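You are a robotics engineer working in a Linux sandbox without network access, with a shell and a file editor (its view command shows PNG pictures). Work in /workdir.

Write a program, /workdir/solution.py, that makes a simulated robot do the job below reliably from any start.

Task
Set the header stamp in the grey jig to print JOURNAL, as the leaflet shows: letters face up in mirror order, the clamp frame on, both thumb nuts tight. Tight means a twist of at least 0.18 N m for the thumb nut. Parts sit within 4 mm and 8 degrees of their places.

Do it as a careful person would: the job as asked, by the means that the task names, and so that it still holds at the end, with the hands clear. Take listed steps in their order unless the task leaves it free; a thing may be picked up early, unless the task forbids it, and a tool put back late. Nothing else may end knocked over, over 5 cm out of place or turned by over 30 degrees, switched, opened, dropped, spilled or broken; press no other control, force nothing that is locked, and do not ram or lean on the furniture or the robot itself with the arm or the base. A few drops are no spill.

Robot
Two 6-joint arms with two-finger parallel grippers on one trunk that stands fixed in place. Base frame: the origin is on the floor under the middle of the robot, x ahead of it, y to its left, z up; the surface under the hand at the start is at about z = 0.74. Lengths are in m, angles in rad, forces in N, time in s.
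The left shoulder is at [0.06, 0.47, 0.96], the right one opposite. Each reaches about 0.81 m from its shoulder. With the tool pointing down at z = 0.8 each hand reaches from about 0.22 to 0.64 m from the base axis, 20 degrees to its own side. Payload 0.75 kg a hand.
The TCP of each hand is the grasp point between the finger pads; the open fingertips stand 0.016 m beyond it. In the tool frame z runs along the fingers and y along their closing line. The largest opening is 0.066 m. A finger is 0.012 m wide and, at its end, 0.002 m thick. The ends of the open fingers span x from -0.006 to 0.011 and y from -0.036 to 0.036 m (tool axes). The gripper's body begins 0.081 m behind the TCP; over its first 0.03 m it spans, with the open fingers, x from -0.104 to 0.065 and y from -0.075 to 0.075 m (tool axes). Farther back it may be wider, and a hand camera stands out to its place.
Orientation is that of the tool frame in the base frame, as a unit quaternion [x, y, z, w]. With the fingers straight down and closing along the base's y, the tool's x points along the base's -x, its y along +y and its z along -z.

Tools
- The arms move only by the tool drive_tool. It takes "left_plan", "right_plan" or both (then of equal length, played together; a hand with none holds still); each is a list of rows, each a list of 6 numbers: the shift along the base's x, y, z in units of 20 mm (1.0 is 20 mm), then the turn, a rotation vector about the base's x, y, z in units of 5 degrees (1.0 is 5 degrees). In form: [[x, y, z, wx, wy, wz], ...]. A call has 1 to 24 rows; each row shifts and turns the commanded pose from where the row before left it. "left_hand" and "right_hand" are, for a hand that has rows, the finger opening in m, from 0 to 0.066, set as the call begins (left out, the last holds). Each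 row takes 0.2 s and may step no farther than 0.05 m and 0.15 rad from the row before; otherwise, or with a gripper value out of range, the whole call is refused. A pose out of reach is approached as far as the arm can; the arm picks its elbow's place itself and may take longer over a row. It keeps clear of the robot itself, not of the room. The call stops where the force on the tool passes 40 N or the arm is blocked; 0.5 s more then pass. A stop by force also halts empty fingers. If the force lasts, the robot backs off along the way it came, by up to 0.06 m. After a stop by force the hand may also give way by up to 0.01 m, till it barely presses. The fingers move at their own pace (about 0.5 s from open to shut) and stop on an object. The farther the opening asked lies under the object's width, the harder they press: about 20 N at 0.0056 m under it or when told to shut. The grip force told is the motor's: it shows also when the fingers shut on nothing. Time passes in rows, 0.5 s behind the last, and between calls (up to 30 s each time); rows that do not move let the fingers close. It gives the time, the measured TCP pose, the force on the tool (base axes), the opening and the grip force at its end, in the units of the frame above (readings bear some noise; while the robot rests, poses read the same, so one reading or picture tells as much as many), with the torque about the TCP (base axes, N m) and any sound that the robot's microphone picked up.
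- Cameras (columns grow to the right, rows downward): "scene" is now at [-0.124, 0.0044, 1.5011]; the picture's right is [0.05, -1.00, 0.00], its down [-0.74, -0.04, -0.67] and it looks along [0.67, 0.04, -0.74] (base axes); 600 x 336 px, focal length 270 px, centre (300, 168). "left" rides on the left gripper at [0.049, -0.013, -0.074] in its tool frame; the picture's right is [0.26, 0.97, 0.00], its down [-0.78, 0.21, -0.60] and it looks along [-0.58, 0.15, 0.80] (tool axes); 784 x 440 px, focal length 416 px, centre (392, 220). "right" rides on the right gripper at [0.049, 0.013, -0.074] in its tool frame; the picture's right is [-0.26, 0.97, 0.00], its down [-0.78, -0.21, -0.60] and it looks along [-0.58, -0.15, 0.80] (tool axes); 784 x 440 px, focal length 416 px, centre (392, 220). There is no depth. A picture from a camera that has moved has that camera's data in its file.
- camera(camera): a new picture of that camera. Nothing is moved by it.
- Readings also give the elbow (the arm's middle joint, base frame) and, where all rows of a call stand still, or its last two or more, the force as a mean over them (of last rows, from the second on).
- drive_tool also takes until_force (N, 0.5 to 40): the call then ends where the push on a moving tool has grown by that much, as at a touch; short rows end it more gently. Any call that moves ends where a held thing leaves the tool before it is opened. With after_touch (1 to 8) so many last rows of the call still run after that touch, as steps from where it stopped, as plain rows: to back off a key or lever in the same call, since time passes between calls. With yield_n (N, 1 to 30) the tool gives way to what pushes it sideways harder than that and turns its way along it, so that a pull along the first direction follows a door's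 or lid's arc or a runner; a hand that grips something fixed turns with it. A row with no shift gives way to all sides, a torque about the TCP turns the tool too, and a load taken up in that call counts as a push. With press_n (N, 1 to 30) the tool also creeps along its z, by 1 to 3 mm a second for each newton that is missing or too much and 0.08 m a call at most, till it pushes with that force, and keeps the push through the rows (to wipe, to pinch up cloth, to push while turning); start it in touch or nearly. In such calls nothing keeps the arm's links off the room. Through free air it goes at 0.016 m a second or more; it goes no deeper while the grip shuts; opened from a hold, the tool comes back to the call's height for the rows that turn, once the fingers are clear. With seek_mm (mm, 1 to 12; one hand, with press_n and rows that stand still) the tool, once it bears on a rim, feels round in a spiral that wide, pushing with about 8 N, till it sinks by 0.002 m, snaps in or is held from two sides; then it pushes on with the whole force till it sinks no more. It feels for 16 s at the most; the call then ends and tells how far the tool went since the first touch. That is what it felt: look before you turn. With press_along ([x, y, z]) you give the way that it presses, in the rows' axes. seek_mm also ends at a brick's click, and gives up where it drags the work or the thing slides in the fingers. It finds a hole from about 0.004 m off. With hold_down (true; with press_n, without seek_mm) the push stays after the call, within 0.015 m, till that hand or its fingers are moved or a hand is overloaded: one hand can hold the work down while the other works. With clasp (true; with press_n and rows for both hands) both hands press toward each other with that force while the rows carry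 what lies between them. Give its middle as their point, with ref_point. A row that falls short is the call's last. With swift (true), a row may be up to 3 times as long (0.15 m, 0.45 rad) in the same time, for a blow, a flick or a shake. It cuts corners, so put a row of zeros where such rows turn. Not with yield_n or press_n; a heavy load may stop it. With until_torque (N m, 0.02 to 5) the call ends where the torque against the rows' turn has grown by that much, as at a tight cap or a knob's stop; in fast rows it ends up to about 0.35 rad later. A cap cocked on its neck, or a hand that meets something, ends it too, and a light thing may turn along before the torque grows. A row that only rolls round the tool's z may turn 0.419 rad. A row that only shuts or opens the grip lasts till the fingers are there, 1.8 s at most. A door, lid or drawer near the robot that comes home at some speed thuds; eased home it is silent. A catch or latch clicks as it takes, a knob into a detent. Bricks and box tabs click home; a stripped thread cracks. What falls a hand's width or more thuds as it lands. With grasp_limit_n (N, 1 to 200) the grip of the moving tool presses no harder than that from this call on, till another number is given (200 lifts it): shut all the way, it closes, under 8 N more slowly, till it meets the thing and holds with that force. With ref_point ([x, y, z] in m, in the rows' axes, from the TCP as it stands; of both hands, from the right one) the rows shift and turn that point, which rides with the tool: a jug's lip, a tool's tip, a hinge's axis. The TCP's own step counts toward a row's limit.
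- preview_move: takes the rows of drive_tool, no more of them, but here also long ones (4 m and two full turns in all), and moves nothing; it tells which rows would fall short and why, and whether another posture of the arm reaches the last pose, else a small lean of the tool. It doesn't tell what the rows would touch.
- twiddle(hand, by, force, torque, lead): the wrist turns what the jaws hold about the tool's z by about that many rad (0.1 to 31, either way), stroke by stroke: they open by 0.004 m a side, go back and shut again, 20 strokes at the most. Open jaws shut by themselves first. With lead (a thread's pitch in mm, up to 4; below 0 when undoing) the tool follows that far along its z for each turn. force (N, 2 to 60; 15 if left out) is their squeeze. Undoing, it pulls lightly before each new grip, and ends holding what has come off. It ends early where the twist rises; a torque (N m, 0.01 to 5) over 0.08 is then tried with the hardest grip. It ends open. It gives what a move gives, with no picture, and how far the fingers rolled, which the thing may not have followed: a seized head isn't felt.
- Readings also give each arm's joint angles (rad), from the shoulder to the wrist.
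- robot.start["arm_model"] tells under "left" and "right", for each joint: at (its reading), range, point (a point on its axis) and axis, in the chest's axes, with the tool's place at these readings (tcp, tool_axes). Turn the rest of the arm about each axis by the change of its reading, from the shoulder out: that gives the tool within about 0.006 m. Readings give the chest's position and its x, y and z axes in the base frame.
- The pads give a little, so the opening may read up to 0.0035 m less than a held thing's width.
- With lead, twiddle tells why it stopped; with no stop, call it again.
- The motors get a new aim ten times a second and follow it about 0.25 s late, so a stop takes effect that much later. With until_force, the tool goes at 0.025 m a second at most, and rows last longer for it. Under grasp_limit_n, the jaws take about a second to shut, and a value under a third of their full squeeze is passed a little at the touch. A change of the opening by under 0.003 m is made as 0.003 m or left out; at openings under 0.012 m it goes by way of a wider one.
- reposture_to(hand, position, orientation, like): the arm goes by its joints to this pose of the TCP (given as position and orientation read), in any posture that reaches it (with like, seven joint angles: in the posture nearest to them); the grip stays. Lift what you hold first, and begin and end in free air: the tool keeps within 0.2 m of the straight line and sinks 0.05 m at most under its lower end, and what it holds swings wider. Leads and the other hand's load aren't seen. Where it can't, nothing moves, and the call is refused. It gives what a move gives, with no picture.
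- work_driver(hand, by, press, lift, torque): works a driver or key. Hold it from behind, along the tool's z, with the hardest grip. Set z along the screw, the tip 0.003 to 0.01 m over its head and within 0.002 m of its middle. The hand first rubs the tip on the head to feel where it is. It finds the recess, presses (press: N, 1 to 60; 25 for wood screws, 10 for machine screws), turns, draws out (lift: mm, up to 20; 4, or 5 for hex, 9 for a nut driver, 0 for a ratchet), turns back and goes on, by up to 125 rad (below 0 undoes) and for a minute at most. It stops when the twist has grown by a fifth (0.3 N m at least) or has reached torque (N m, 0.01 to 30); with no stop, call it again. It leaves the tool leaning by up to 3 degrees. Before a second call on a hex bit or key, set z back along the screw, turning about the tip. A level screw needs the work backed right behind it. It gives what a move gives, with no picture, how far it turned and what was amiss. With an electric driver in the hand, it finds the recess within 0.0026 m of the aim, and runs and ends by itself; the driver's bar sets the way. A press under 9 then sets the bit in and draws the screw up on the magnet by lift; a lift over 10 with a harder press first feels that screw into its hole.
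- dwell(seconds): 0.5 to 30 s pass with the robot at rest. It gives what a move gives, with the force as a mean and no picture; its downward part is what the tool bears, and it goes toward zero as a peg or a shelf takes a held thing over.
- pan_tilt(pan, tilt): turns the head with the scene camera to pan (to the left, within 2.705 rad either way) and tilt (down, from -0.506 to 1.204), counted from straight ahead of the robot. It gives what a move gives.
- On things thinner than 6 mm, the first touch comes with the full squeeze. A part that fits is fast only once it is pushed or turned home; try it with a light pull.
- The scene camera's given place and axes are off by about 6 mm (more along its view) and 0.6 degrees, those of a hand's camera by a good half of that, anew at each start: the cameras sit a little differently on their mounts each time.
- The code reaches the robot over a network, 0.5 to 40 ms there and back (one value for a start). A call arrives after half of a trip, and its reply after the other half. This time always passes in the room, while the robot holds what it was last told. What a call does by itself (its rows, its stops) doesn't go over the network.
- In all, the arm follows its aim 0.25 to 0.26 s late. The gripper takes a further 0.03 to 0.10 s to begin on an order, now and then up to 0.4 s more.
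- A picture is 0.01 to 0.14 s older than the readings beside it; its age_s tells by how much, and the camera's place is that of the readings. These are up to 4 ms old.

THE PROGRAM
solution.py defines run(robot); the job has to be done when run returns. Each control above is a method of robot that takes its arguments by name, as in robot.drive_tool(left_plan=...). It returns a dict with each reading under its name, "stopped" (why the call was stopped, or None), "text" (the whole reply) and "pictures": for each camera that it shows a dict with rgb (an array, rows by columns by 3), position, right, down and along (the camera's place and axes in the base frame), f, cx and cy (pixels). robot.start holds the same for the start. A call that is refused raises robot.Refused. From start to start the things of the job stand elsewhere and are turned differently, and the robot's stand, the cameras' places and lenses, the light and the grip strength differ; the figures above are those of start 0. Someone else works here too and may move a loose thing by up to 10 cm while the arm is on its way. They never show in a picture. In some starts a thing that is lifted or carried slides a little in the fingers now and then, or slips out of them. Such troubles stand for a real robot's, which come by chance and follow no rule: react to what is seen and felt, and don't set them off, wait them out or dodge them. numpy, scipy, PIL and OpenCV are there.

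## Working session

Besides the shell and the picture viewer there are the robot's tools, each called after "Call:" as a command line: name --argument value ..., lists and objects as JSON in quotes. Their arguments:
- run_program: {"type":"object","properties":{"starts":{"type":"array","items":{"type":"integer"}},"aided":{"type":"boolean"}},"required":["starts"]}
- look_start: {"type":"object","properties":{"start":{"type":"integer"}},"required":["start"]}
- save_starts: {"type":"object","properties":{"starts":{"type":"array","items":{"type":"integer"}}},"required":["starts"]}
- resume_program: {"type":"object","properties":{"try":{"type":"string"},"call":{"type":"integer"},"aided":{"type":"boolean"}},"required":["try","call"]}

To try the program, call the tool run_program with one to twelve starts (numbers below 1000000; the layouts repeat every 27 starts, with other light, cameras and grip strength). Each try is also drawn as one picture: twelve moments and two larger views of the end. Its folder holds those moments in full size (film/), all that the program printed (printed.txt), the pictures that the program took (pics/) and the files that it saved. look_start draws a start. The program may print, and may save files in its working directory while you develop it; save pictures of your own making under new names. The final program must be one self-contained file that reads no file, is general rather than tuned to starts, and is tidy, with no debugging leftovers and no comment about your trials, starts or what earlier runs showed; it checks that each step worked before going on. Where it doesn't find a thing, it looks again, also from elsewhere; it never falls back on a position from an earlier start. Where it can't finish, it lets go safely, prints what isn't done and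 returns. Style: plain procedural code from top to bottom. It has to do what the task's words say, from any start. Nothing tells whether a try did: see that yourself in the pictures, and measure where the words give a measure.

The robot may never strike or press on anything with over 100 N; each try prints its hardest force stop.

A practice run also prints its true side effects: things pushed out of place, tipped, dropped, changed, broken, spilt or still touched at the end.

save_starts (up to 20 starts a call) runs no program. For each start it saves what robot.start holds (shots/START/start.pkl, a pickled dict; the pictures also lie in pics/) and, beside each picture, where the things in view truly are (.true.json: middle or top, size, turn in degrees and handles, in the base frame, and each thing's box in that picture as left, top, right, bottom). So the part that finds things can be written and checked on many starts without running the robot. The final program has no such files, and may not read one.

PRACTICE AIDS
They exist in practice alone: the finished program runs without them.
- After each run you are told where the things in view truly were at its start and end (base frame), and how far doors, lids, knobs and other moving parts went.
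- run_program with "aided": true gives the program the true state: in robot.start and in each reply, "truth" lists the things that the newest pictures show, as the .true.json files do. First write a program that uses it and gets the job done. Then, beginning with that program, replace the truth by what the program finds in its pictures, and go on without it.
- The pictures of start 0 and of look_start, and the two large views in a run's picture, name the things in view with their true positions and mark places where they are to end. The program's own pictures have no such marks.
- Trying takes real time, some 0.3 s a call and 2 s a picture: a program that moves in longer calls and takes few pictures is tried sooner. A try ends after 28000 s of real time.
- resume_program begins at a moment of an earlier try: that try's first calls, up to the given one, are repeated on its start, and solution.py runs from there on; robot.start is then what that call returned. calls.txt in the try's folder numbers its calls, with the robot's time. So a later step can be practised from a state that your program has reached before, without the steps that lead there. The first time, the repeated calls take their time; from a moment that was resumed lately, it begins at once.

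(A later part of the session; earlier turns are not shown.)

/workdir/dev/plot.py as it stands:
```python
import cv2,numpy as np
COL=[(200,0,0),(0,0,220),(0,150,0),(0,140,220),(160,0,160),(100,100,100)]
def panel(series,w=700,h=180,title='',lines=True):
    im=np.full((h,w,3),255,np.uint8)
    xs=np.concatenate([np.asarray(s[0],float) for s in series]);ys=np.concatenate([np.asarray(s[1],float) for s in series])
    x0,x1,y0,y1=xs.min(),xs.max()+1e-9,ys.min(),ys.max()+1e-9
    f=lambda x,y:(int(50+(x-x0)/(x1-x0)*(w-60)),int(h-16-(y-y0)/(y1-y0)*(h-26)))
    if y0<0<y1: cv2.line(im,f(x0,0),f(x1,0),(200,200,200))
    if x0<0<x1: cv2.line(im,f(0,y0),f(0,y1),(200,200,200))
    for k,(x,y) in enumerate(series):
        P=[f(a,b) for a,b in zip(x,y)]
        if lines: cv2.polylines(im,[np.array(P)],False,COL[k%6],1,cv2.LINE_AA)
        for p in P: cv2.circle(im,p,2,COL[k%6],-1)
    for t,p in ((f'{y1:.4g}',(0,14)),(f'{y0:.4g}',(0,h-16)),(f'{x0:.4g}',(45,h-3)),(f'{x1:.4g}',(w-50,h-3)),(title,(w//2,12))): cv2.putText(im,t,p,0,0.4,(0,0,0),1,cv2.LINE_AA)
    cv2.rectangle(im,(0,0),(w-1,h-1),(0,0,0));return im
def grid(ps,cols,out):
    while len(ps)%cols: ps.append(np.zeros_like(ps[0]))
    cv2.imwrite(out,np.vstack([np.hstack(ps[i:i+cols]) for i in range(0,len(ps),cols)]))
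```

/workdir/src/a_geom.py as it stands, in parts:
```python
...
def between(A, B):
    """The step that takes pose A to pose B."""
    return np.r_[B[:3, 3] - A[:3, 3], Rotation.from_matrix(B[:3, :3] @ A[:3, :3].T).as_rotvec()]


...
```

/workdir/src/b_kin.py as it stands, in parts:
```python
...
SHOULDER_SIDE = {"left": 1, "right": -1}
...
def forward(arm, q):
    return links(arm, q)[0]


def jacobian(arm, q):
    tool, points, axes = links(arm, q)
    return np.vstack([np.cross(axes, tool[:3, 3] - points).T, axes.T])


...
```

```bash
cd /workdir && cat > /tmp/j1.py <<'E'
for f in ('src/a_geom.py','src/b_kin.py','dev/vis.py'): exec(open(f).read())
L=pickle.load(open('runs/006_start15/log.pkl','rb'))
np.set_printoptions(precision=1,suppress=True,linewidth=220,formatter={'float':lambda x:f'{x:6.1f}'})
p=None
for k,e in enumerate(L[:72]):
    if e['tag']=='pic': continue
    if p is not None and p['h']==e['h']:
        print(k,e['tag'][:3],e.get('n'),'t%.1f'%e['r']['t'],'dc',(e['c']-p['c'])*1e3,'dq',(e['q']-p['q'])*1e3,'c-q',(e['c']-e['q'])*1e3)
    p=e
print(L[5]['r']['text'])
E
python3 /tmp/j1.py
```

```text
4 nud 1 t8.3 dc [   1.3    4.5  -37.3    0.0   13.3    4.1] dq [  -0.5    7.8  -40.3    1.4    9.0    6.4] c-q [   3.9   -4.8  -22.9   -7.3    7.2    2.6]
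5 nud 1 t9.0 dc [   1.8  -36.0   20.0   -2.8    4.3   -0.0] dq [   1.7   -0.3   -6.1   -0.4   12.7   -0.7] c-q [   3.9  -40.6    3.1   -9.6   -1.2    3.3]
6 nud 1 t9.7 dc [   0.0   -3.7    9.0   -2.3  -14.0    0.0] dq [   1.6   -6.2   14.5   -6.7  -11.5    2.6] c-q [   2.4  -38.0   -2.4   -5.3   -3.8    0.6]
7 nud 2 t10.7 dc [   4.1   -4.3   21.5    9.3  -17.4   15.2] dq [   2.9   -1.8   17.7    5.7  -15.5    6.2] c-q [   3.6  -40.5    1.4   -1.7   -5.6    9.6]
8 nud 2 t11.6 dc [  -0.0    0.0  -20.0    0.0    0.0    4.7] dq [   0.8   -1.2  -12.0    1.9    0.2   11.3] c-q [   2.8  -39.3   -6.6   -3.6   -5.9    3.0]
9 nud 2 t12.5 dc [  -8.0   36.0   20.0   -8.0   -0.0   -8.0] dq [  -4.5    0.8   19.5   -2.5   -5.6   -8.7] c-q [  -0.7   -4.2   -6.0   -9.0   -0.2    3.7]
10 nud 1 t13.2 dc [   8.3  -37.5   24.1  -31.9  -32.6   29.0] dq [   6.0    0.6   12.8  -35.3  -21.7   29.2] c-q [   1.7  -42.3    5.3   -5.6  -11.1    3.6]
11 nud 1 t14.0 dc [  -8.0   -2.1    2.2    8.0   -4.3   -8.0] dq [  -3.2   -2.5    6.7    0.3  -11.0    0.5] c-q [  -3.2  -41.9    0.8    2.1   -4.5   -4.9]
12 nud 1 t14.7 dc [   8.0    0.0  -20.0    3.7   14.0   -6.5] dq [   1.1   -3.6    0.1    6.1    3.9   -8.5] c-q [   3.7  -38.3  -19.3   -0.3    5.6   -2.9]
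13 nud 2 t15.6 dc [ -14.9   49.9  -20.9   18.8   10.7  -35.9] dq [ -11.1   12.6  -14.9   17.0    7.3  -34.4] c-q [  -0.1   -1.1  -25.3    1.5    9.1   -4.5]
14 nud 2 t16.6 dc [   8.0    5.2   -6.0   -0.0    3.4    0.0] dq [   4.3   10.0  -13.4    4.2    9.1   -6.5] c-q [   3.6   -5.8  -17.9   -2.7    3.4    2.0]
15 nud 2 t17.5 dc [   0.0  -36.0   20.0   -8.0  -14.0    8.0] dq [   1.2    0.4   -0.1   -6.8   -4.6    9.2] c-q [   2.4  -42.2    2.2   -3.9   -6.0    0.8]
16 nud 1 t18.2 dc [   9.1   -8.8   29.3   -8.2  -17.3   18.8] dq [   9.0   -7.5   24.6   -7.1  -11.4   16.2] c-q [   2.5  -43.5    6.8   -4.9  -11.9    3.5]
17 nud 1 t19.0 dc [  -8.0   -1.3    4.6    0.0   -5.9    0.0] dq [  -4.3  -11.2   23.7   -2.1  -25.4    0.7] c-q [  -1.2  -33.5  -12.2   -2.9    7.5    2.8]
18 nud 1 t19.7 dc [   8.0   36.0  -20.0    8.0   19.4   -0.0] dq [   4.0    5.1   -5.9    2.1   13.8    2.3] c-q [   2.8   -2.6  -26.3    3.0   13.2    0.5]
19 tra 26 t26.1 dc [  -9.7   -1.9  -26.5   13.4   40.5 -3163.0] dq [  -3.4    9.7  -51.6   20.1   60.1 -3163.8] c-q [  -3.4  -14.3   -1.2   -3.8   -6.5    1.3]
21 nud 1 t26.8 dc [  -5.4  -38.4    0.0   -9.3  -16.0    0.0] dq [  -5.9  -10.0   -1.2   -5.4  -15.6    1.4] c-q [  -2.9  -42.8    0.0   -7.6   -6.8   -0.1]
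22 nud 1 t27.6 dc [   8.0   -4.1    1.4   -2.6    0.0    0.0] dq [   3.6   -3.3   -1.0   -5.5   -0.7    1.1] c-q [   1.5  -43.6    2.5   -4.7   -6.1   -1.1]
23 nud 1 t28.4 dc [  -8.0   -0.8    2.5    8.0    0.0    0.0] dq [  -3.0   -7.0    9.4    4.8   -3.5   -2.7] c-q [  -3.5  -37.4   -4.5   -1.5   -2.6    1.5]
24 nud 2 t29.3 dc [  -1.3   36.3   11.9   -9.0   -0.0    0.0] dq [  -0.2    6.4    9.3  -11.7   -4.4    3.1] c-q [  -4.6   -7.4   -1.9    1.2    1.7   -1.6]
25 nud 2 t30.3 dc [  -0.5    0.0  -20.0    8.8   11.3    0.0] dq [  -0.6    1.3   -9.6    8.7   12.0    1.5] c-q [  -4.5   -8.8  -12.3    1.3    1.0   -3.0]
26 nud 2 t31.2 dc [   0.0  -35.9   20.0   -0.0  -14.0    0.0] dq [  -0.8   -1.0    1.9    3.6   -6.0   -2.7] c-q [  -3.7  -43.7    5.9   -2.3   -7.0   -0.3]
27 nud 1 t31.9 dc [  10.2   53.3  -36.1   -6.7    0.0  -13.2] dq [   7.4   15.6  -12.5   -5.2   -4.5   -6.6] c-q [  -0.9   -5.9  -17.7   -3.9   -2.5   -6.9]
28 nud 1 t32.6 dc [  -8.0    1.7   -3.6    8.0   15.0    0.0] dq [  -3.3    3.4   -6.1    2.1    5.9   -3.9] c-q [  -5.6   -7.6  -15.1    2.0    6.6   -3.0]
29 nud 1 t33.4 dc [  -1.1  -36.0   20.0   -0.0    0.0    0.0] dq [  -2.7   -1.3    1.9    2.6   11.0   -1.0] c-q [  -4.0  -42.2    2.9   -0.6   -4.4   -2.0]
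30 nud 2 t34.3 dc [   8.3  -14.5   38.9    5.5  -27.5   18.8] dq [   3.1  -15.5   38.2    9.8  -26.3   11.3] c-q [   1.2  -41.2    3.7   -4.9   -5.7    5.5]
31 nud 2 t35.2 dc [  -8.0   36.0   -0.0   -8.0    0.0    4.4] dq [  -2.5    0.7    8.9  -11.7   -9.5   12.4] c-q [  -4.3   -5.9   -5.2   -1.2    3.8   -2.5]
32 nud 2 t36.2 dc [   8.0    0.0  -19.2    8.0   14.0   -8.0] dq [   3.2    5.0  -13.0    3.5   15.4   -8.7] c-q [   0.5  -10.9  -11.4    3.3    2.3   -1.7]
33 nud 1 t36.9 dc [   2.6   18.1  -20.8    2.8   10.5   -9.7] dq [   3.3   15.3  -14.6    3.8    7.2   -3.6] c-q [  -0.2   -8.1  -17.6    2.3    5.6   -7.9]
34 nud 1 t37.6 dc [  -8.0  -36.0   -1.3    0.0    0.0   -5.4] dq [  -4.9   -1.6  -11.7    7.2    6.5  -13.5] c-q [  -3.3  -42.5   -7.1   -5.0   -0.9    0.2]
35 nud 1 t38.4 dc [   8.0    0.0   20.0   -8.3  -14.0    8.1] dq [   1.4   -2.1    9.6   -4.6  -10.3    5.8] c-q [   3.3  -40.3    3.3   -8.7   -4.5    2.6]
36 tra 27 t44.8 dc [   7.8   -5.3   30.0  230.4  164.1 3062.9] dq [  12.0   -6.6   34.2  219.4  153.7 3067.3] c-q [  -0.9  -39.0   -0.9    2.3    5.9   -1.8]
38 nud 1 t45.6 dc [  -6.3  -28.3  -43.4   -0.0   24.1   11.3] dq [  -0.6  -26.6  -33.4    0.4   30.4   13.1] c-q [  -6.6  -40.7  -10.9    2.0   -0.4   -3.7]
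39 nud 1 t46.4 dc [  -1.9   36.0   20.0   -9.4  -14.0   -8.0] dq [  -1.5    3.8    8.9   -8.6  -12.2   -3.4] c-q [  -7.0   -8.5    0.2    1.2   -2.2   -8.3]
40 nud 1 t47.2 dc [  -0.0  -36.0  -20.0    8.0   14.0   -0.0] dq [  -2.8   -3.6  -15.1    6.7   16.0   -2.0] c-q [  -4.2  -41.0   -4.6    2.5   -4.2   -6.3]
41 nud 2 t48.1 dc [   8.2  -11.3   55.1   14.5  -45.8   -9.7] dq [   2.9   -8.1   38.2   16.2  -35.8  -16.0] c-q [   1.1  -44.2   12.3    0.8  -14.2   -0.0]
42 nud 2 t49.0 dc [  -0.0   -1.7    9.0   -8.0   -7.2    8.2] dq [   0.9   -2.5    7.7   -2.5   -7.0    2.1] c-q [   0.3  -43.4   13.5   -4.7  -14.4    6.1]
43 nud 2 t50.0 dc [  -7.9   36.0    1.3    0.0    0.0    6.1] dq [  -3.5    3.5   10.6   -2.4   -9.6   15.1] c-q [  -4.2  -10.9    4.2   -2.3   -4.8   -2.9]
44 nud 1 t50.7 dc [  -9.3   16.4  -37.5   12.1   23.5  -28.1] dq [  -9.1   14.7  -24.1    6.7   22.2  -22.3] c-q [  -4.3   -9.2   -9.2    3.2   -3.5   -8.7]
45 nud 1 t51.4 dc [   8.0  -36.0   -2.8    0.0  -14.0   -5.8] dq [   3.8    0.0   -9.6    3.6   -2.8   -8.9] c-q [  -0.1  -45.2   -2.4   -0.4  -14.7   -5.6]
46 nud 1 t52.2 dc [  -8.0   -1.0   20.0   -7.3   -0.0    8.0] dq [  -1.3   -6.4   13.6   -6.9   -8.6    5.7] c-q [  -6.8  -39.8    4.0   -0.9   -6.1   -3.3]
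47 nud 2 t53.1 dc [  21.7   -6.2   26.1  -11.3  -13.3   38.5] dq [  18.3   -8.6   31.1  -10.6  -18.1   37.5] c-q [  -3.4  -37.4   -1.0   -1.6   -1.2   -2.3]
48 nud 2 t54.0 dc [  -8.0   36.0  -20.0    8.0   14.0    0.0] dq [  -5.3    8.2  -10.4    5.4    9.5   -2.0] c-q [  -6.1   -9.6  -10.6    0.9    3.2   -0.3]
49 nud 2 t55.0 dc [   8.0   -0.0   -1.4   -8.0    3.9    0.0] dq [   5.1    0.5   -3.0   -8.0    9.5    4.8] c-q [  -3.3  -10.1   -9.1    0.9   -2.4   -5.1]
50 nud 1 t55.7 dc [ -12.6    5.0   24.8   14.6  -35.4  -45.5] dq [ -12.8    3.0   15.2   14.7  -33.0  -42.2] c-q [  -3.0   -8.1    0.5    0.9   -4.8   -8.4]
51 nud 1 t56.4 dc [   8.0    1.2  -20.0   -8.0   14.0   -0.0] dq [   4.7    1.5   -4.4   -1.8    7.1   -3.4] c-q [   0.3   -8.5  -15.1   -5.4    2.1   -5.0]
52 nud 1 t57.3 dc [  -8.0   -0.0   -4.4   -0.0   -0.0    7.9] dq [  -3.4    6.6  -20.1   -1.7   13.6    0.8] c-q [  -4.4  -15.1    0.6   -3.7  -11.4    2.1]
53 tra 25 t63.3 dc [   8.1  -10.0   -6.7   -5.1   36.2 -3124.5] dq [   4.7   -0.9   -1.8   -9.2   26.3 -3116.1] c-q [  -1.0  -24.2   -4.3    0.4   -1.5   -6.3]
55 nud 1 t64.1 dc [ -15.6  -46.4   -0.0    9.9    0.0  -33.5] dq [ -12.9  -28.8   -1.9   10.1    2.5  -34.4] c-q [  -3.7  -41.9   -2.4    0.2   -4.0   -5.4]
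56 nud 1 t64.8 dc [   8.0   36.0    8.8   -8.0   -9.5    0.0] dq [   4.8    2.1    3.1   -4.8   -8.8   -1.6] c-q [  -0.5   -7.9    3.3   -3.0   -4.7   -3.7]
57 nud 1 t65.6 dc [  -8.0    0.0  -20.0    8.0   14.0    0.0] dq [  -2.0    3.6   -9.6    0.8   13.9   -0.1] c-q [  -6.4  -11.5   -7.1    4.2   -4.6   -3.6]
58 nud 2 t66.5 dc [  14.0    7.1   21.7  -11.0  -34.2   43.1] dq [   9.0    4.9   10.1   -4.0  -35.3   41.7] c-q [  -1.4   -9.4    4.5   -2.8   -3.4   -2.2]
59 nud 2 t67.4 dc [  -8.0  -36.0    0.0    0.0   14.0   -8.0] dq [  -3.4   -3.6    0.8   -1.0   10.8   -2.1] c-q [  -6.0  -41.8    3.7   -1.8   -0.2   -8.1]
60 nud 2 t68.4 dc [   8.0   36.0  -20.0    8.0  -14.0    0.0] dq [   5.2    3.4   -6.7    1.1   -6.8   -3.5] c-q [  -3.2   -9.2   -9.6    5.0   -7.5   -4.5]
61 nud 1 t69.1 dc [  -6.0    7.7   18.6   11.3   16.9  -27.3] dq [  -2.5    7.5    6.5   11.0    4.6  -23.1] c-q [  -6.7   -8.9    2.6    5.4    4.8   -8.7]
62 nud 1 t69.8 dc [   0.0  -36.0  -20.0   -0.0    2.3    0.0] dq [  -2.3    0.8  -15.5    9.0   11.8   -8.9] c-q [  -4.4  -45.7   -2.0   -3.6   -4.8    0.2]
63 nud 1 t70.6 dc [   8.0   -1.8   20.0   -8.6  -14.0    8.3] dq [   4.9   -5.8   12.6   -9.8  -13.9    8.8] c-q [  -1.3  -41.7    5.5   -2.5   -4.9   -0.3]
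64 nud 2 t71.5 dc [   4.9  -13.1   40.4  -13.5  -34.4   23.2] dq [   5.3  -12.6   37.2   -8.8  -31.3   21.5] c-q [  -1.7  -42.3    8.7   -7.2   -7.9    1.4]
65 nud 2 t72.4 dc [  -8.0   36.0    3.2   -3.5    0.0    0.0] dq [  -6.5    0.9   12.3   -6.4   -8.7    5.2] c-q [  -3.2   -7.1   -0.4   -4.3    0.7   -3.7]
66 nud 2 t73.3 dc [   8.0    2.6  -20.0    8.0   14.0   -6.8] dq [   6.7    3.9   -9.7    0.4   10.1    0.3] c-q [  -1.9   -8.5  -10.6    3.3    4.7  -10.9]
67 nud 1 t74.1 dc [  -9.5   21.0  -25.7    4.2    0.0   14.8] dq [  -5.2   25.8  -33.5    5.0   11.3    3.5] c-q [  -6.1  -13.2   -2.9    2.4   -6.6    0.4]
68 nud 1 t74.8 dc [   8.0  -36.0   20.0    0.0  -13.1    3.3] dq [   1.9   -3.0    5.9    5.3  -11.3    3.1] c-q [   0.0  -46.2   11.2   -2.9   -8.4    0.5]
69 nud 1 t75.5 dc [  -8.0   -3.1    2.6   -8.0   -0.0    0.0] dq [  -4.1   -5.5    6.0    0.1   -2.7   -4.0] c-q [  -3.9  -43.8    7.8  -11.0   -5.7    4.6]
70 tra 34 t83.6 dc [  16.1   63.2   40.7 -496.3 -291.6 3432.7] dq [  14.3   34.9   37.1 -497.8 -283.5 3434.1] c-q [  -2.1  -15.4   11.4   -9.4  -13.8    3.2]
t: 9.0
left_position: [0.4657, 0.0395, 0.8504]
left_orientation: [0.7, 0.694, -0.121, 0.119]
left_ft_force: [10.7, -10.1, -3.8]
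left_wrist_torque: [-0.09, -0.23, 0.03]
left_finger_gap: 0.0659
left_grasp_force: 0.0
left_joint angles: [0.73, 0.808, 0.0, 1.051, 0.291, 1.073, -0.963]
left_elbow: [0.252, 0.2981, 1.1241]
right_position: [0.2989, -0.3794, 0.976]
right_orientation: [-0.001, 1.0, -0.004, -0.008]
right_ft_force: [4.7, 3.1, 0.9]
right_wrist_torque: [0.01, 0.08, -0.03]
right_finger_gap: 0.0659
right_grasp_force: 0.1
right_joint angles: [0.363, -0.286, 0.0, 2.159, -0.002, 1.288, 0.361]
right_elbow: [0.0339, -0.4802, 1.265]
left joints allow a turn about the tool's z of: [2.094, -4.014]
chest position: [-0.0001, -0.0001, 0.96]
chest axes: [[1.0, 0.0, 0.0], [0.0, 1.0, 0.0], [0.0, 0.0, 1.0]]
head pan, tilt: [0.119, 0.764]
```

```bash
cd /workdir && cat > /tmp/j2.py <<'E'
for f in ('src/a_geom.py','src/b_kin.py','dev/vis.py','dev/plot.py'): exec(open(f).read())
L=pickle.load(open('runs/006_start15/log.pkl','rb'))
np.set_printoptions(precision=2,suppress=True,linewidth=220,formatter={'float':lambda x:f'{x:6.2f}'})
rows=[]
for k,e in enumerate(L):
    if e['tag']!='nudge': continue
    h=e['h'];arm=Bag(shoulder=np.array([60,470*SHOULDER_SIDE[h],960.]));J=jacobian(arm,e['q']);J[:3]/=1000
    tau=J.T@np.r_[e['r'][h+'_ft_force'],e['r'][h+'_wrist_torque']]
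    rows.append((h,e['c']-e['q'],tau))
    if k<36: print(k,e['n'],(e['c']-e['q'])*1e3,tau)
print(L[5]['r']['left_ft_force'],L[5]['r']['left_position'],L[5]['r']['left_orientation'],L[5]['r']['left_wrist_torque'],L[5]['r'].keys())
ps=[]
for j in range(6):
    ps.append(panel([([r[1][j]*1e3 for r in rows if r[0]==h],[r[2][j] for r in rows if r[0]==h]) for h in ('left','right')],500,300,f'j{j}',False))
grid(ps,3,'v/a.png')
E
python3 /tmp/j2.py
```

```text
4 1 [  3.90  -4.84 -22.93  -7.28   7.20   2.58] [ -0.93   1.58   3.98   0.18   2.70   0.01]
5 1 [  3.94 -40.57   3.13  -9.61  -1.25   3.28] [  0.54   0.40  -3.00  -0.02  -2.94   0.05]
6 1 [  2.39 -38.03  -2.37  -5.27  -3.79   0.64] [  0.91   0.15  -3.88  -0.02  -3.31   0.04]
7 2 [  3.60 -40.54   1.44  -1.71  -5.62   9.58] [  0.64  -0.24  -4.00  -0.29  -3.16  -0.05]
8 2 [  2.78 -39.32  -6.57  -3.56  -5.86   3.01] [  0.58   0.45  -1.72   0.07  -1.57   0.00]
9 2 [ -0.69  -4.16  -6.02  -9.04  -0.22   3.71] [  0.01  -2.18  -1.87  -0.17  -0.51   0.06]
10 1 [  1.66 -42.30   5.29  -5.62 -11.13   3.56] [  1.38   0.02  -3.90   0.06  -3.18   0.05]
11 1 [ -3.18 -41.90   0.80   2.10  -4.50  -4.91] [  1.13   0.43  -3.78  -0.19  -3.21  -0.07]
12 1 [  3.70 -38.30 -19.33  -0.32   5.64  -2.93] [ -0.20   3.57   1.70   0.10  -0.16  -0.07]
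13 2 [ -0.15  -1.07 -25.33   1.52   9.08  -4.52] [ -0.72   1.02   3.29   0.07   2.34  -0.01]
14 2 [  3.57  -5.81 -17.93  -2.69   3.43   1.98] [ -1.34   1.69   4.26  -0.01   2.84  -0.04]
15 2 [  2.38 -42.24   2.21  -3.86  -5.99   0.81] [  0.47   0.67  -2.54   0.02  -2.47   0.07]
16 1 [  2.51 -43.50   6.84  -4.94 -11.93   3.46] [  0.60  -0.22  -4.20  -0.19  -3.29   0.04]
17 1 [ -1.17 -33.53 -12.18  -2.87   7.52   2.79] [  1.23  -0.39  -4.33  -0.01  -3.31   0.04]
18 1 [  2.82  -2.64 -26.31   3.00  13.15   0.50] [ -0.87   1.63   4.09   0.13   2.60  -0.07]
21 1 [ -2.92 -42.77   0.03  -7.59  -6.82  -0.09] [  0.99   1.22  -1.81   0.27  -2.02   0.06]
22 1 [  1.52 -43.58   2.49  -4.67  -6.12  -1.15] [  0.79   0.81  -2.46   0.11  -2.38   0.06]
23 1 [ -3.53 -37.38  -4.47  -1.51  -2.63   1.54] [  0.48   1.54  -0.38   0.07  -1.12  -0.04]
24 2 [ -4.56  -7.44  -1.88   1.19   1.74  -1.58] [  0.61  -2.50  -1.94   0.04  -0.59   0.06]
25 2 [ -4.47  -8.77 -12.28   1.28   0.99  -3.05] [ -0.52   1.29   4.12   0.18   2.84  -0.08]
26 2 [ -3.69 -43.68   5.87  -2.34  -7.01  -0.31] [  1.12  -0.06  -3.89  -0.19  -3.18  -0.06]
27 1 [ -0.90  -5.94 -17.68  -3.92  -2.53  -6.91] [ -1.25   0.06   3.07   0.06   2.80   0.10]
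28 1 [ -5.62  -7.56 -15.14   1.98   6.60  -2.97] [ -0.25   0.92   3.18   0.20   2.20  -0.04]
29 1 [ -4.00 -42.25   2.93  -0.61  -4.45  -2.00] [  1.35  -0.69  -4.29  -0.12  -3.33  -0.03]
30 2 [  1.21 -41.18   3.70  -4.93  -5.68   5.50] [  0.93  -0.25  -4.02  -0.24  -3.15  -0.04]
31 2 [ -4.30  -5.86  -5.18  -1.23   3.79  -2.49] [ -0.04  -2.31  -1.73  -0.15  -0.35   0.03]
32 2 [  0.48 -10.87 -11.37   3.30   2.35  -1.75] [ -0.47   1.75   4.01   0.24   2.54  -0.01]
33 1 [ -0.20  -8.08 -17.56   2.27   5.61  -7.89] [ -0.65   1.76   4.21   0.14   2.71  -0.09]
34 1 [ -3.25 -42.45  -7.08  -4.98  -0.88   0.23] [  0.43   1.13  -1.92   0.08  -1.99   0.05]
35 1 [  3.33 -40.31   3.29  -8.66  -4.54   2.58] [  0.97   0.35  -3.75  -0.02  -3.20   0.03]
[10.7, -10.1, -3.8] [0.4657, 0.0395, 0.8504] [0.7, 0.694, -0.121, 0.119] [-0.09, -0.23, 0.03] dict_keys(['stopped', 'text', 't', 'left_position', 'left_orientation', 'left_ft_force', 'left_wrist_torque', 'left_finger_gap', 'left_grasp_force', 'left_joint angles', 'left_elbow', 'right_position', 'right_orientation', 'right_ft_force', 'right_wrist_torque', 'right_finger_gap', 'right_grasp_force', 'right_joint angles', 'right_elbow', "left joints allow a turn about the tool's z of", 'chest position', 'chest axes', 'head pan, tilt', 'truth', 'pictures'])
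```

View /workdir/v/a.png

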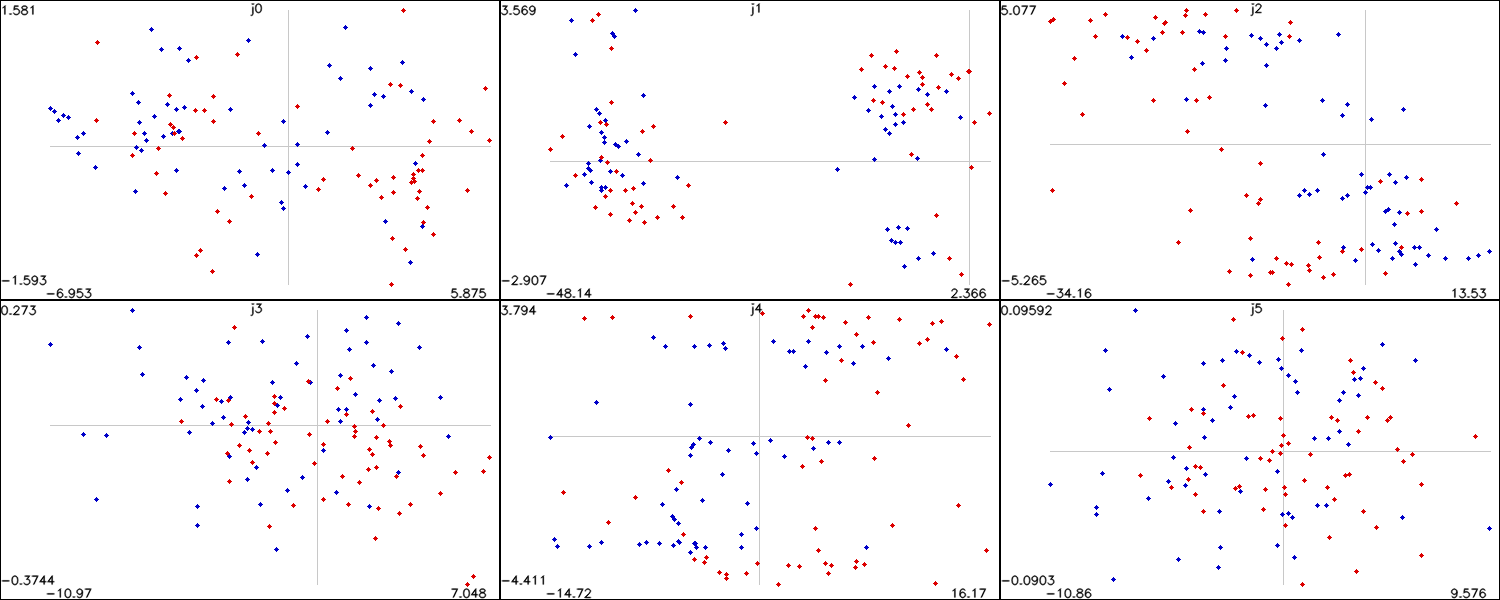

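```bash
cd /workdir && cat > /tmp/j3.py <<'E'
for f in ('src/a_geom.py','src/b_kin.py','dev/vis.py','dev/plot.py'): exec(open(f).read())
L=pickle.load(open('runs/006_start15/log.pkl','rb'))
np.set_printoptions(precision=1,suppress=True,linewidth=220,formatter={'float':lambda x:f'{x:6.1f}'})
p=None
for k,e in enumerate(L[:56]):
    if e['tag']=='pic': continue
    h=e['h'];s=-SHOULDER_SIDE[h]
    a=np.array(e['r'][h+'_joint angles'])[[0,1,3,4,5,6]]*[s,1,1,s,1,s];e['a']=a
    arm=Bag(shoulder=np.array([60,470*SHOULDER_SIDE[h],960.]))
    if p is not None: print(k,e['tag'][:3],'dc',(e['c']-p['c'])*1e3,'c-a',(e['c']-a)*1e3,'q-a',(e['q']-a)*1e3,between(forward(arm,a),forward(arm,e['q']))*[1,1,1,1e3,1e3,1e3])
    p=e
E
python3 /tmp/j3.py
```

```text
1 rep dc [ 717.5    0.0    0.0   -0.0    0.0  717.5] c-a [  -6.2  -16.5    2.3    2.0   -3.1   -2.2] q-a [  -1.3   -2.0    2.5    2.1   -0.9    0.7] [  -0.6   -0.2   -0.2    2.0    0.4   -2.6]
2 tra dc [-1087.8 1097.6 -1082.2 -298.3 -233.6  603.5] c-a [   2.0   -1.9  -24.9   -7.3    2.2    4.3] q-a [  -0.1   -0.3    1.0   -1.4   -0.7   -0.6] [  -0.2   -0.1   -0.0   -0.9    1.0    1.1]
4 nud dc [   1.3    4.5  -37.3    0.0   13.3    4.1] c-a [   3.3   -6.4  -20.2   -7.3    5.5    3.4] q-a [  -0.6   -1.6    2.7   -0.0   -1.7    0.8] [  -0.4   -0.1    0.1   -0.2   -0.7   -0.9]
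5 nud dc [   1.8  -36.0   20.0   -2.8    4.3   -0.0] c-a [   4.1  -42.4    6.8  -10.0   -4.2    3.4] q-a [   0.1   -1.8    3.6   -0.4   -3.0    0.1] [  -0.1    0.2    0.0   -0.8   -0.7    1.0]
6 nud dc [   0.0   -3.7    9.0   -2.3  -14.0    0.0] c-a [   2.1  -39.1   -1.2   -5.4   -3.2   -0.6] q-a [  -0.3   -1.0    1.2   -0.1    0.5   -1.3] [  -0.4    0.1    0.2    0.3    1.0    0.7]
7 nud dc [   4.1   -4.3   21.5    9.3  -17.4   15.2] c-a [   4.1  -41.3    4.3   -3.1   -7.6    7.5] q-a [   0.5   -0.8    2.9   -1.4   -2.0   -2.0] [  -0.1    0.3   -0.3   -0.8    1.5    3.4]
8 nud dc [  -0.0    0.0  -20.0    0.0    0.0    4.7] c-a [   2.1  -41.3   -4.7   -3.1   -7.6    0.2] q-a [  -0.6   -2.0    1.9    0.5   -1.8   -2.8] [  -0.2   -0.2    0.6   -0.8   -0.8    2.3]
9 nud dc [  -8.0   36.0   20.0   -8.0   -0.0   -8.0] c-a [   0.1   -7.3   -2.7  -11.1   -2.6    2.2] q-a [   0.8   -3.2    3.3   -2.0   -2.4   -1.5] [   0.1    0.2    1.0   -2.7    0.0    3.5]
10 nud dc [   8.3  -37.5   24.1  -31.9  -32.6   29.0] c-a [   1.4  -44.9    7.4   -6.0  -13.2    3.3] q-a [  -0.2   -2.6    2.1   -0.3   -2.1   -0.3] [   0.0   -0.1    0.9   -1.7   -1.7    0.8]
11 nud dc [  -8.0   -2.1    2.2    8.0   -4.3   -8.0] c-a [  -3.6  -44.0    2.6    0.0   -6.6   -4.7] q-a [  -0.4   -2.1    1.8   -2.1   -2.1    0.2] [  -0.2   -0.5    0.8   -2.8   -0.6    0.8]
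12 nud dc [   8.0    0.0  -20.0    3.7   14.0   -6.5] c-a [   4.4  -40.0  -17.4   -3.3    5.4   -4.2] q-a [   0.7   -1.7    1.9   -2.9   -0.2   -1.3] [  -0.2    0.1    0.5   -2.0    2.3    3.0]
13 nud dc [ -14.9   49.9  -20.9   18.8   10.7  -35.9] c-a [   0.6   -2.2  -22.3    0.6    7.1   -3.2] q-a [   0.7   -1.1    3.0   -1.0   -2.0    1.4] [  -0.0    0.4   -0.2   -0.5    0.0    0.3]
14 nud dc [   8.0    5.2   -6.0   -0.0    3.4    0.0] c-a [   4.6   -7.9  -14.3   -5.4    0.6    1.8] q-a [   1.0   -2.1    3.6   -2.8   -2.9   -0.1] [   0.1    0.2    0.3   -2.6    0.7    2.8]
15 nud dc [   0.0  -36.0   20.0   -8.0  -14.0    8.0] c-a [   2.6  -43.9    5.7   -4.4   -8.4   -0.2] q-a [   0.2   -1.7    3.4   -0.6   -2.4   -1.0] [  -0.2    0.2   -0.0   -0.6    0.1    2.0]
16 nud dc [   9.1   -8.8   29.3   -8.2  -17.3   18.8] c-a [   3.7  -45.7    8.9   -7.7  -11.8    4.7] q-a [   1.2   -2.2    2.1   -2.7    0.2    1.2] [  -0.0    0.4    0.7   -1.9    1.3    0.9]
17 nud dc [  -8.0   -1.3    4.6    0.0   -5.9    0.0] c-a [  -1.3  -36.0   -7.4   -3.7    5.3    2.7] q-a [  -0.1   -2.4    4.7   -0.8   -2.2   -0.1] [  -0.6    0.3   -0.0   -0.2    0.5    0.9]
18 nud dc [   8.0   36.0  -20.0    8.0   19.4   -0.0] c-a [   3.7   -6.0  -22.4    0.3   10.7    0.7] q-a [   0.9   -3.3    3.9   -2.7   -2.4    0.2] [   0.0    0.2    0.9   -2.8    0.1    2.3]
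19 tra dc [  -9.7   -1.9  -26.5   13.4   40.5 -3163.0] c-a [  -5.0  -15.9    0.1   -1.3   -4.8   -1.3] q-a [  -1.6   -1.6    1.3    2.5    1.7   -2.6] [  -0.8    0.0    0.3    2.6    0.4   -0.3]
21 nud dc [  -5.4  -38.4    0.0   -9.3  -16.0    0.0] c-a [  -3.4  -44.3    2.1   -7.6   -4.7   -1.3] q-a [  -0.5   -1.6    2.1    0.0    2.1   -1.2] [  -0.8    0.3    0.2    1.5    2.4    0.0]
22 nud dc [   8.0   -4.1    1.4   -2.6    0.0    0.0] c-a [   1.6  -43.5    1.5   -5.2   -4.7   -3.3] q-a [   0.1    0.1   -1.0   -0.5    1.4   -2.1] [  -0.1   -0.1    0.2   -0.1    1.5    1.8]
23 nud dc [  -8.0   -0.8    2.5    8.0    0.0    0.0] c-a [  -4.4  -38.3   -5.0    1.8   -1.7   -1.3] q-a [  -0.9   -0.9   -0.5    3.3    0.9   -2.8] [  -0.0    0.0    0.5    1.9   -1.5    0.5]
24 nud dc [  -1.3   36.3   11.9   -9.0   -0.0    0.0] c-a [  -4.7   -9.0    1.9    0.8    0.3   -3.3] q-a [  -0.1   -1.5    3.8   -0.4   -1.5   -1.7] [  -0.5    0.3   -0.3    0.4    1.4    2.0]
25 nud dc [  -0.5    0.0  -20.0    8.8   11.3    0.0] c-a [  -5.2   -9.0  -11.1    1.6    2.6   -3.3] q-a [  -0.7   -0.2    1.2    0.3    1.6   -0.2] [  -0.8    0.1   -0.4    1.8    1.8   -1.0]
26 nud dc [   0.0  -35.9   20.0   -0.0  -14.0    0.0] c-a [  -5.2  -43.8    4.9   -0.4   -4.4   -3.3] q-a [  -1.5   -0.2   -0.9    2.0    2.6   -3.0] [  -0.7   -0.3    0.2    2.1    0.9   -0.0]
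27 nud dc [  10.2   53.3  -36.1   -6.7    0.0  -13.2] c-a [  -2.0   -7.5  -17.2   -2.1   -2.4   -7.5] q-a [  -1.1   -1.6    0.5    1.8    0.1   -0.6] [  -0.3   -0.2    0.7    0.6   -1.7   -1.1]
28 nud dc [  -8.0    1.7   -3.6    8.0   15.0    0.0] c-a [  -6.0  -10.8   -9.7    2.9    3.6   -3.5] q-a [  -0.4   -3.2    5.4    0.9   -3.0   -0.5] [  -0.4    0.4    0.2    0.4   -1.1    0.7]
29 nud dc [  -1.1  -36.0   20.0   -0.0    0.0    0.0] c-a [  -4.0  -45.8    5.3    0.9   -4.4   -3.5] q-a [  -0.0   -3.5    2.3    1.5    0.0   -1.5] [  -0.1    0.3    1.2    0.3   -1.3    0.9]
30 nud dc [   8.3  -14.5   38.9    5.5  -27.5   18.8] c-a [   1.2  -44.2    7.2   -4.6   -8.0    4.3] q-a [   0.0   -3.1    3.5    0.3   -2.3   -1.2] [  -0.1    0.2    0.7   -0.8   -1.2    1.7]
31 nud dc [  -8.0   36.0   -0.0   -8.0    0.0    4.4] c-a [  -4.8   -8.2   -1.8    0.4    1.0   -3.3] q-a [  -0.5   -2.4    3.4    1.6   -2.8   -0.8] [  -0.1    0.2    0.3    0.2   -2.1    0.5]
32 nud dc [   8.0    0.0  -19.2    8.0   14.0   -8.0] c-a [   1.2  -11.2   -9.0    2.4    3.0   -2.3] q-a [   0.7   -0.4    2.4   -0.9    0.7   -0.5] [  -0.4    0.7   -0.5    1.1    2.8    1.4]
33 nud dc [   2.6   18.1  -20.8    2.8   10.5   -9.7] c-a [  -0.1   -9.2  -16.8    2.1    7.5   -7.0] q-a [   0.1   -1.1    0.8   -0.1    1.9    0.9] [  -0.4    0.3    0.3    0.7    1.0   -1.3]
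34 nud dc [  -8.0  -36.0   -1.3    0.0    0.0   -5.4] c-a [  -4.1  -43.2   -8.1   -2.9    0.5   -3.4] q-a [  -0.9   -0.7   -1.0    2.1    1.4   -3.6] [  -0.1   -0.2    0.6    1.2   -0.4    1.5]
35 nud dc [   8.0    0.0   20.0   -8.3  -14.0    8.1] c-a [   3.9  -42.2    4.9  -10.1   -4.5    2.7] q-a [   0.5   -1.9    1.7   -1.5    0.1    0.2] [  -0.1    0.2    0.6   -1.2    0.8    0.9]
36 tra dc [   7.8   -5.3   30.0  230.4  164.1 3062.9] c-a [  -0.3  -40.5    2.0    2.3    4.6   -1.4] q-a [   0.5   -1.5    2.8   -0.1   -1.3    0.4] [  -0.1    0.5   -0.0    0.0    0.1    0.2]
38 nud dc [  -6.3  -28.3  -43.4   -0.0   24.1   11.3] c-a [  -6.6  -43.8   -6.4    1.3   -3.3   -4.1] q-a [  -0.1   -3.1    4.4   -0.7   -2.9   -0.4] [  -0.4    0.1    0.4   -1.5   -0.7    0.8]
39 nud dc [  -1.9   36.0   20.0   -9.4  -14.0   -8.0] c-a [  -5.5   -9.8   -0.4   -1.1   -1.3   -6.1] q-a [   1.4   -1.3   -0.6   -2.3    0.9    2.1] [   0.4    0.1    0.9   -2.4    0.5   -0.0]
40 nud dc [  -0.0  -36.0  -20.0    8.0   14.0   -0.0] c-a [  -3.5  -43.8   -1.4    2.9   -6.3   -6.1] q-a [   0.6   -2.8    3.2    0.3   -2.1    0.1] [   0.2    0.4    0.6   -0.9   -1.6    0.5]
41 nud dc [   8.2  -11.3   55.1   14.5  -45.8   -9.7] c-a [   0.7  -45.1   13.7    0.3  -16.1   -0.9] q-a [  -0.5   -0.9    1.4   -0.4   -1.9   -0.8] [  -0.2   -0.3    0.1   -1.2   -0.7    0.6]
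42 nud dc [  -0.0   -1.7    9.0   -8.0   -7.2    8.2] c-a [   0.7  -44.8   15.7   -6.7  -16.3    6.4] q-a [   0.4   -1.4    2.1   -1.9   -1.9    0.3] [  -0.1   -0.0    0.2   -2.1    0.3    0.9]
43 nud dc [  -7.9   36.0    1.3    0.0    0.0    6.1] c-a [  -3.2  -11.8    6.9   -2.7   -7.3   -1.5] q-a [   1.0   -0.9    2.7   -0.4   -2.4    1.4] [   0.2    0.5   -0.3   -0.7   -0.4   -0.1]
44 nud dc [  -9.3   16.4  -37.5   12.1   23.5  -28.1] c-a [  -3.5  -11.4   -6.6    2.5   -4.8   -8.6] q-a [   0.8   -2.2    2.6   -0.7   -1.3    0.1] [   0.0    0.4    0.4   -1.1   -0.2    1.1]
45 nud dc [   8.0  -36.0   -2.8    0.0  -14.0   -5.8] c-a [   0.5  -47.4   -0.4   -1.5  -14.8   -6.5] q-a [   0.6   -2.2    2.0   -1.1   -0.1   -0.9] [  -0.1    0.3    0.6   -0.9    0.6    1.9]
46 nud dc [  -8.0   -1.0   20.0   -7.3   -0.0    8.0] c-a [  -7.5  -41.4    6.6   -1.9   -7.8   -3.5] q-a [  -0.7   -1.6    2.6   -1.0   -1.7   -0.1] [  -0.5   -0.3    0.1   -1.2    0.1   -0.1]
47 nud dc [  21.7   -6.2   26.1  -11.3  -13.3   38.5] c-a [  -2.8  -40.6    3.7   -4.2   -6.1   -1.9] q-a [   0.6   -3.2    4.7   -2.6   -4.9    0.4] [  -0.1   -0.1    0.5   -3.9   -1.1    1.4]
48 nud dc [  -8.0   36.0  -20.0    8.0   14.0    0.0] c-a [  -5.8  -11.6   -7.3    1.8    0.9   -1.9] q-a [   0.3   -2.0    3.3    0.9   -2.3   -1.6] [   0.0    0.4    0.1    0.0   -1.2    1.8]
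49 nud dc [   8.0   -0.0   -1.4   -8.0    3.9    0.0] c-a [  -2.8  -11.6   -5.7   -0.2   -3.2   -2.9] q-a [   0.5   -1.5    3.4   -1.1   -0.8    2.2] [  -0.5    0.5   -0.1   -0.1    1.3   -1.3]
50 nud dc [ -12.6    5.0   24.8   14.6  -35.4  -45.5] c-a [  -1.4  -10.6    5.1    0.4   -7.6   -6.4] q-a [   1.6   -2.5    4.6   -0.5   -2.8    2.0] [   0.2    0.9    0.1   -0.8   -0.5   -0.0]
51 nud dc [   8.0    1.2  -20.0   -8.0   14.0   -0.0] c-a [   0.6   -9.5  -12.9   -6.6    3.4   -5.4] q-a [   0.3   -1.0    2.1   -1.2    1.3   -0.4] [  -0.6    0.5   -0.1    0.7    2.6    1.1]
52 nud dc [  -8.0   -0.0   -4.4   -0.0   -0.0    7.9] c-a [  -3.4  -16.5    1.7   -4.6  -10.6    1.5] q-a [   1.0   -1.4    1.0   -0.9    0.8   -0.6] [   0.0    0.5    0.4   -0.3    1.0    1.9]
53 tra dc [   8.1  -10.0   -6.7   -5.1   36.2 -3124.5] c-a [  -0.3  -26.5   -3.0    2.3   -1.4   -8.0] q-a [   0.7   -2.2    1.2    1.9    0.1   -1.7] [   0.4    0.6    0.8    0.8   -1.7    1.7]
55 nud dc [ -15.6  -46.4   -0.0    9.9    0.0  -33.5] c-a [  -3.9  -42.8   -2.0    2.2   -4.4   -4.5] q-a [  -0.2   -1.0    0.4    2.0   -0.4    0.9] [   0.2    0.1    0.4    0.7   -2.1   -1.7]
```

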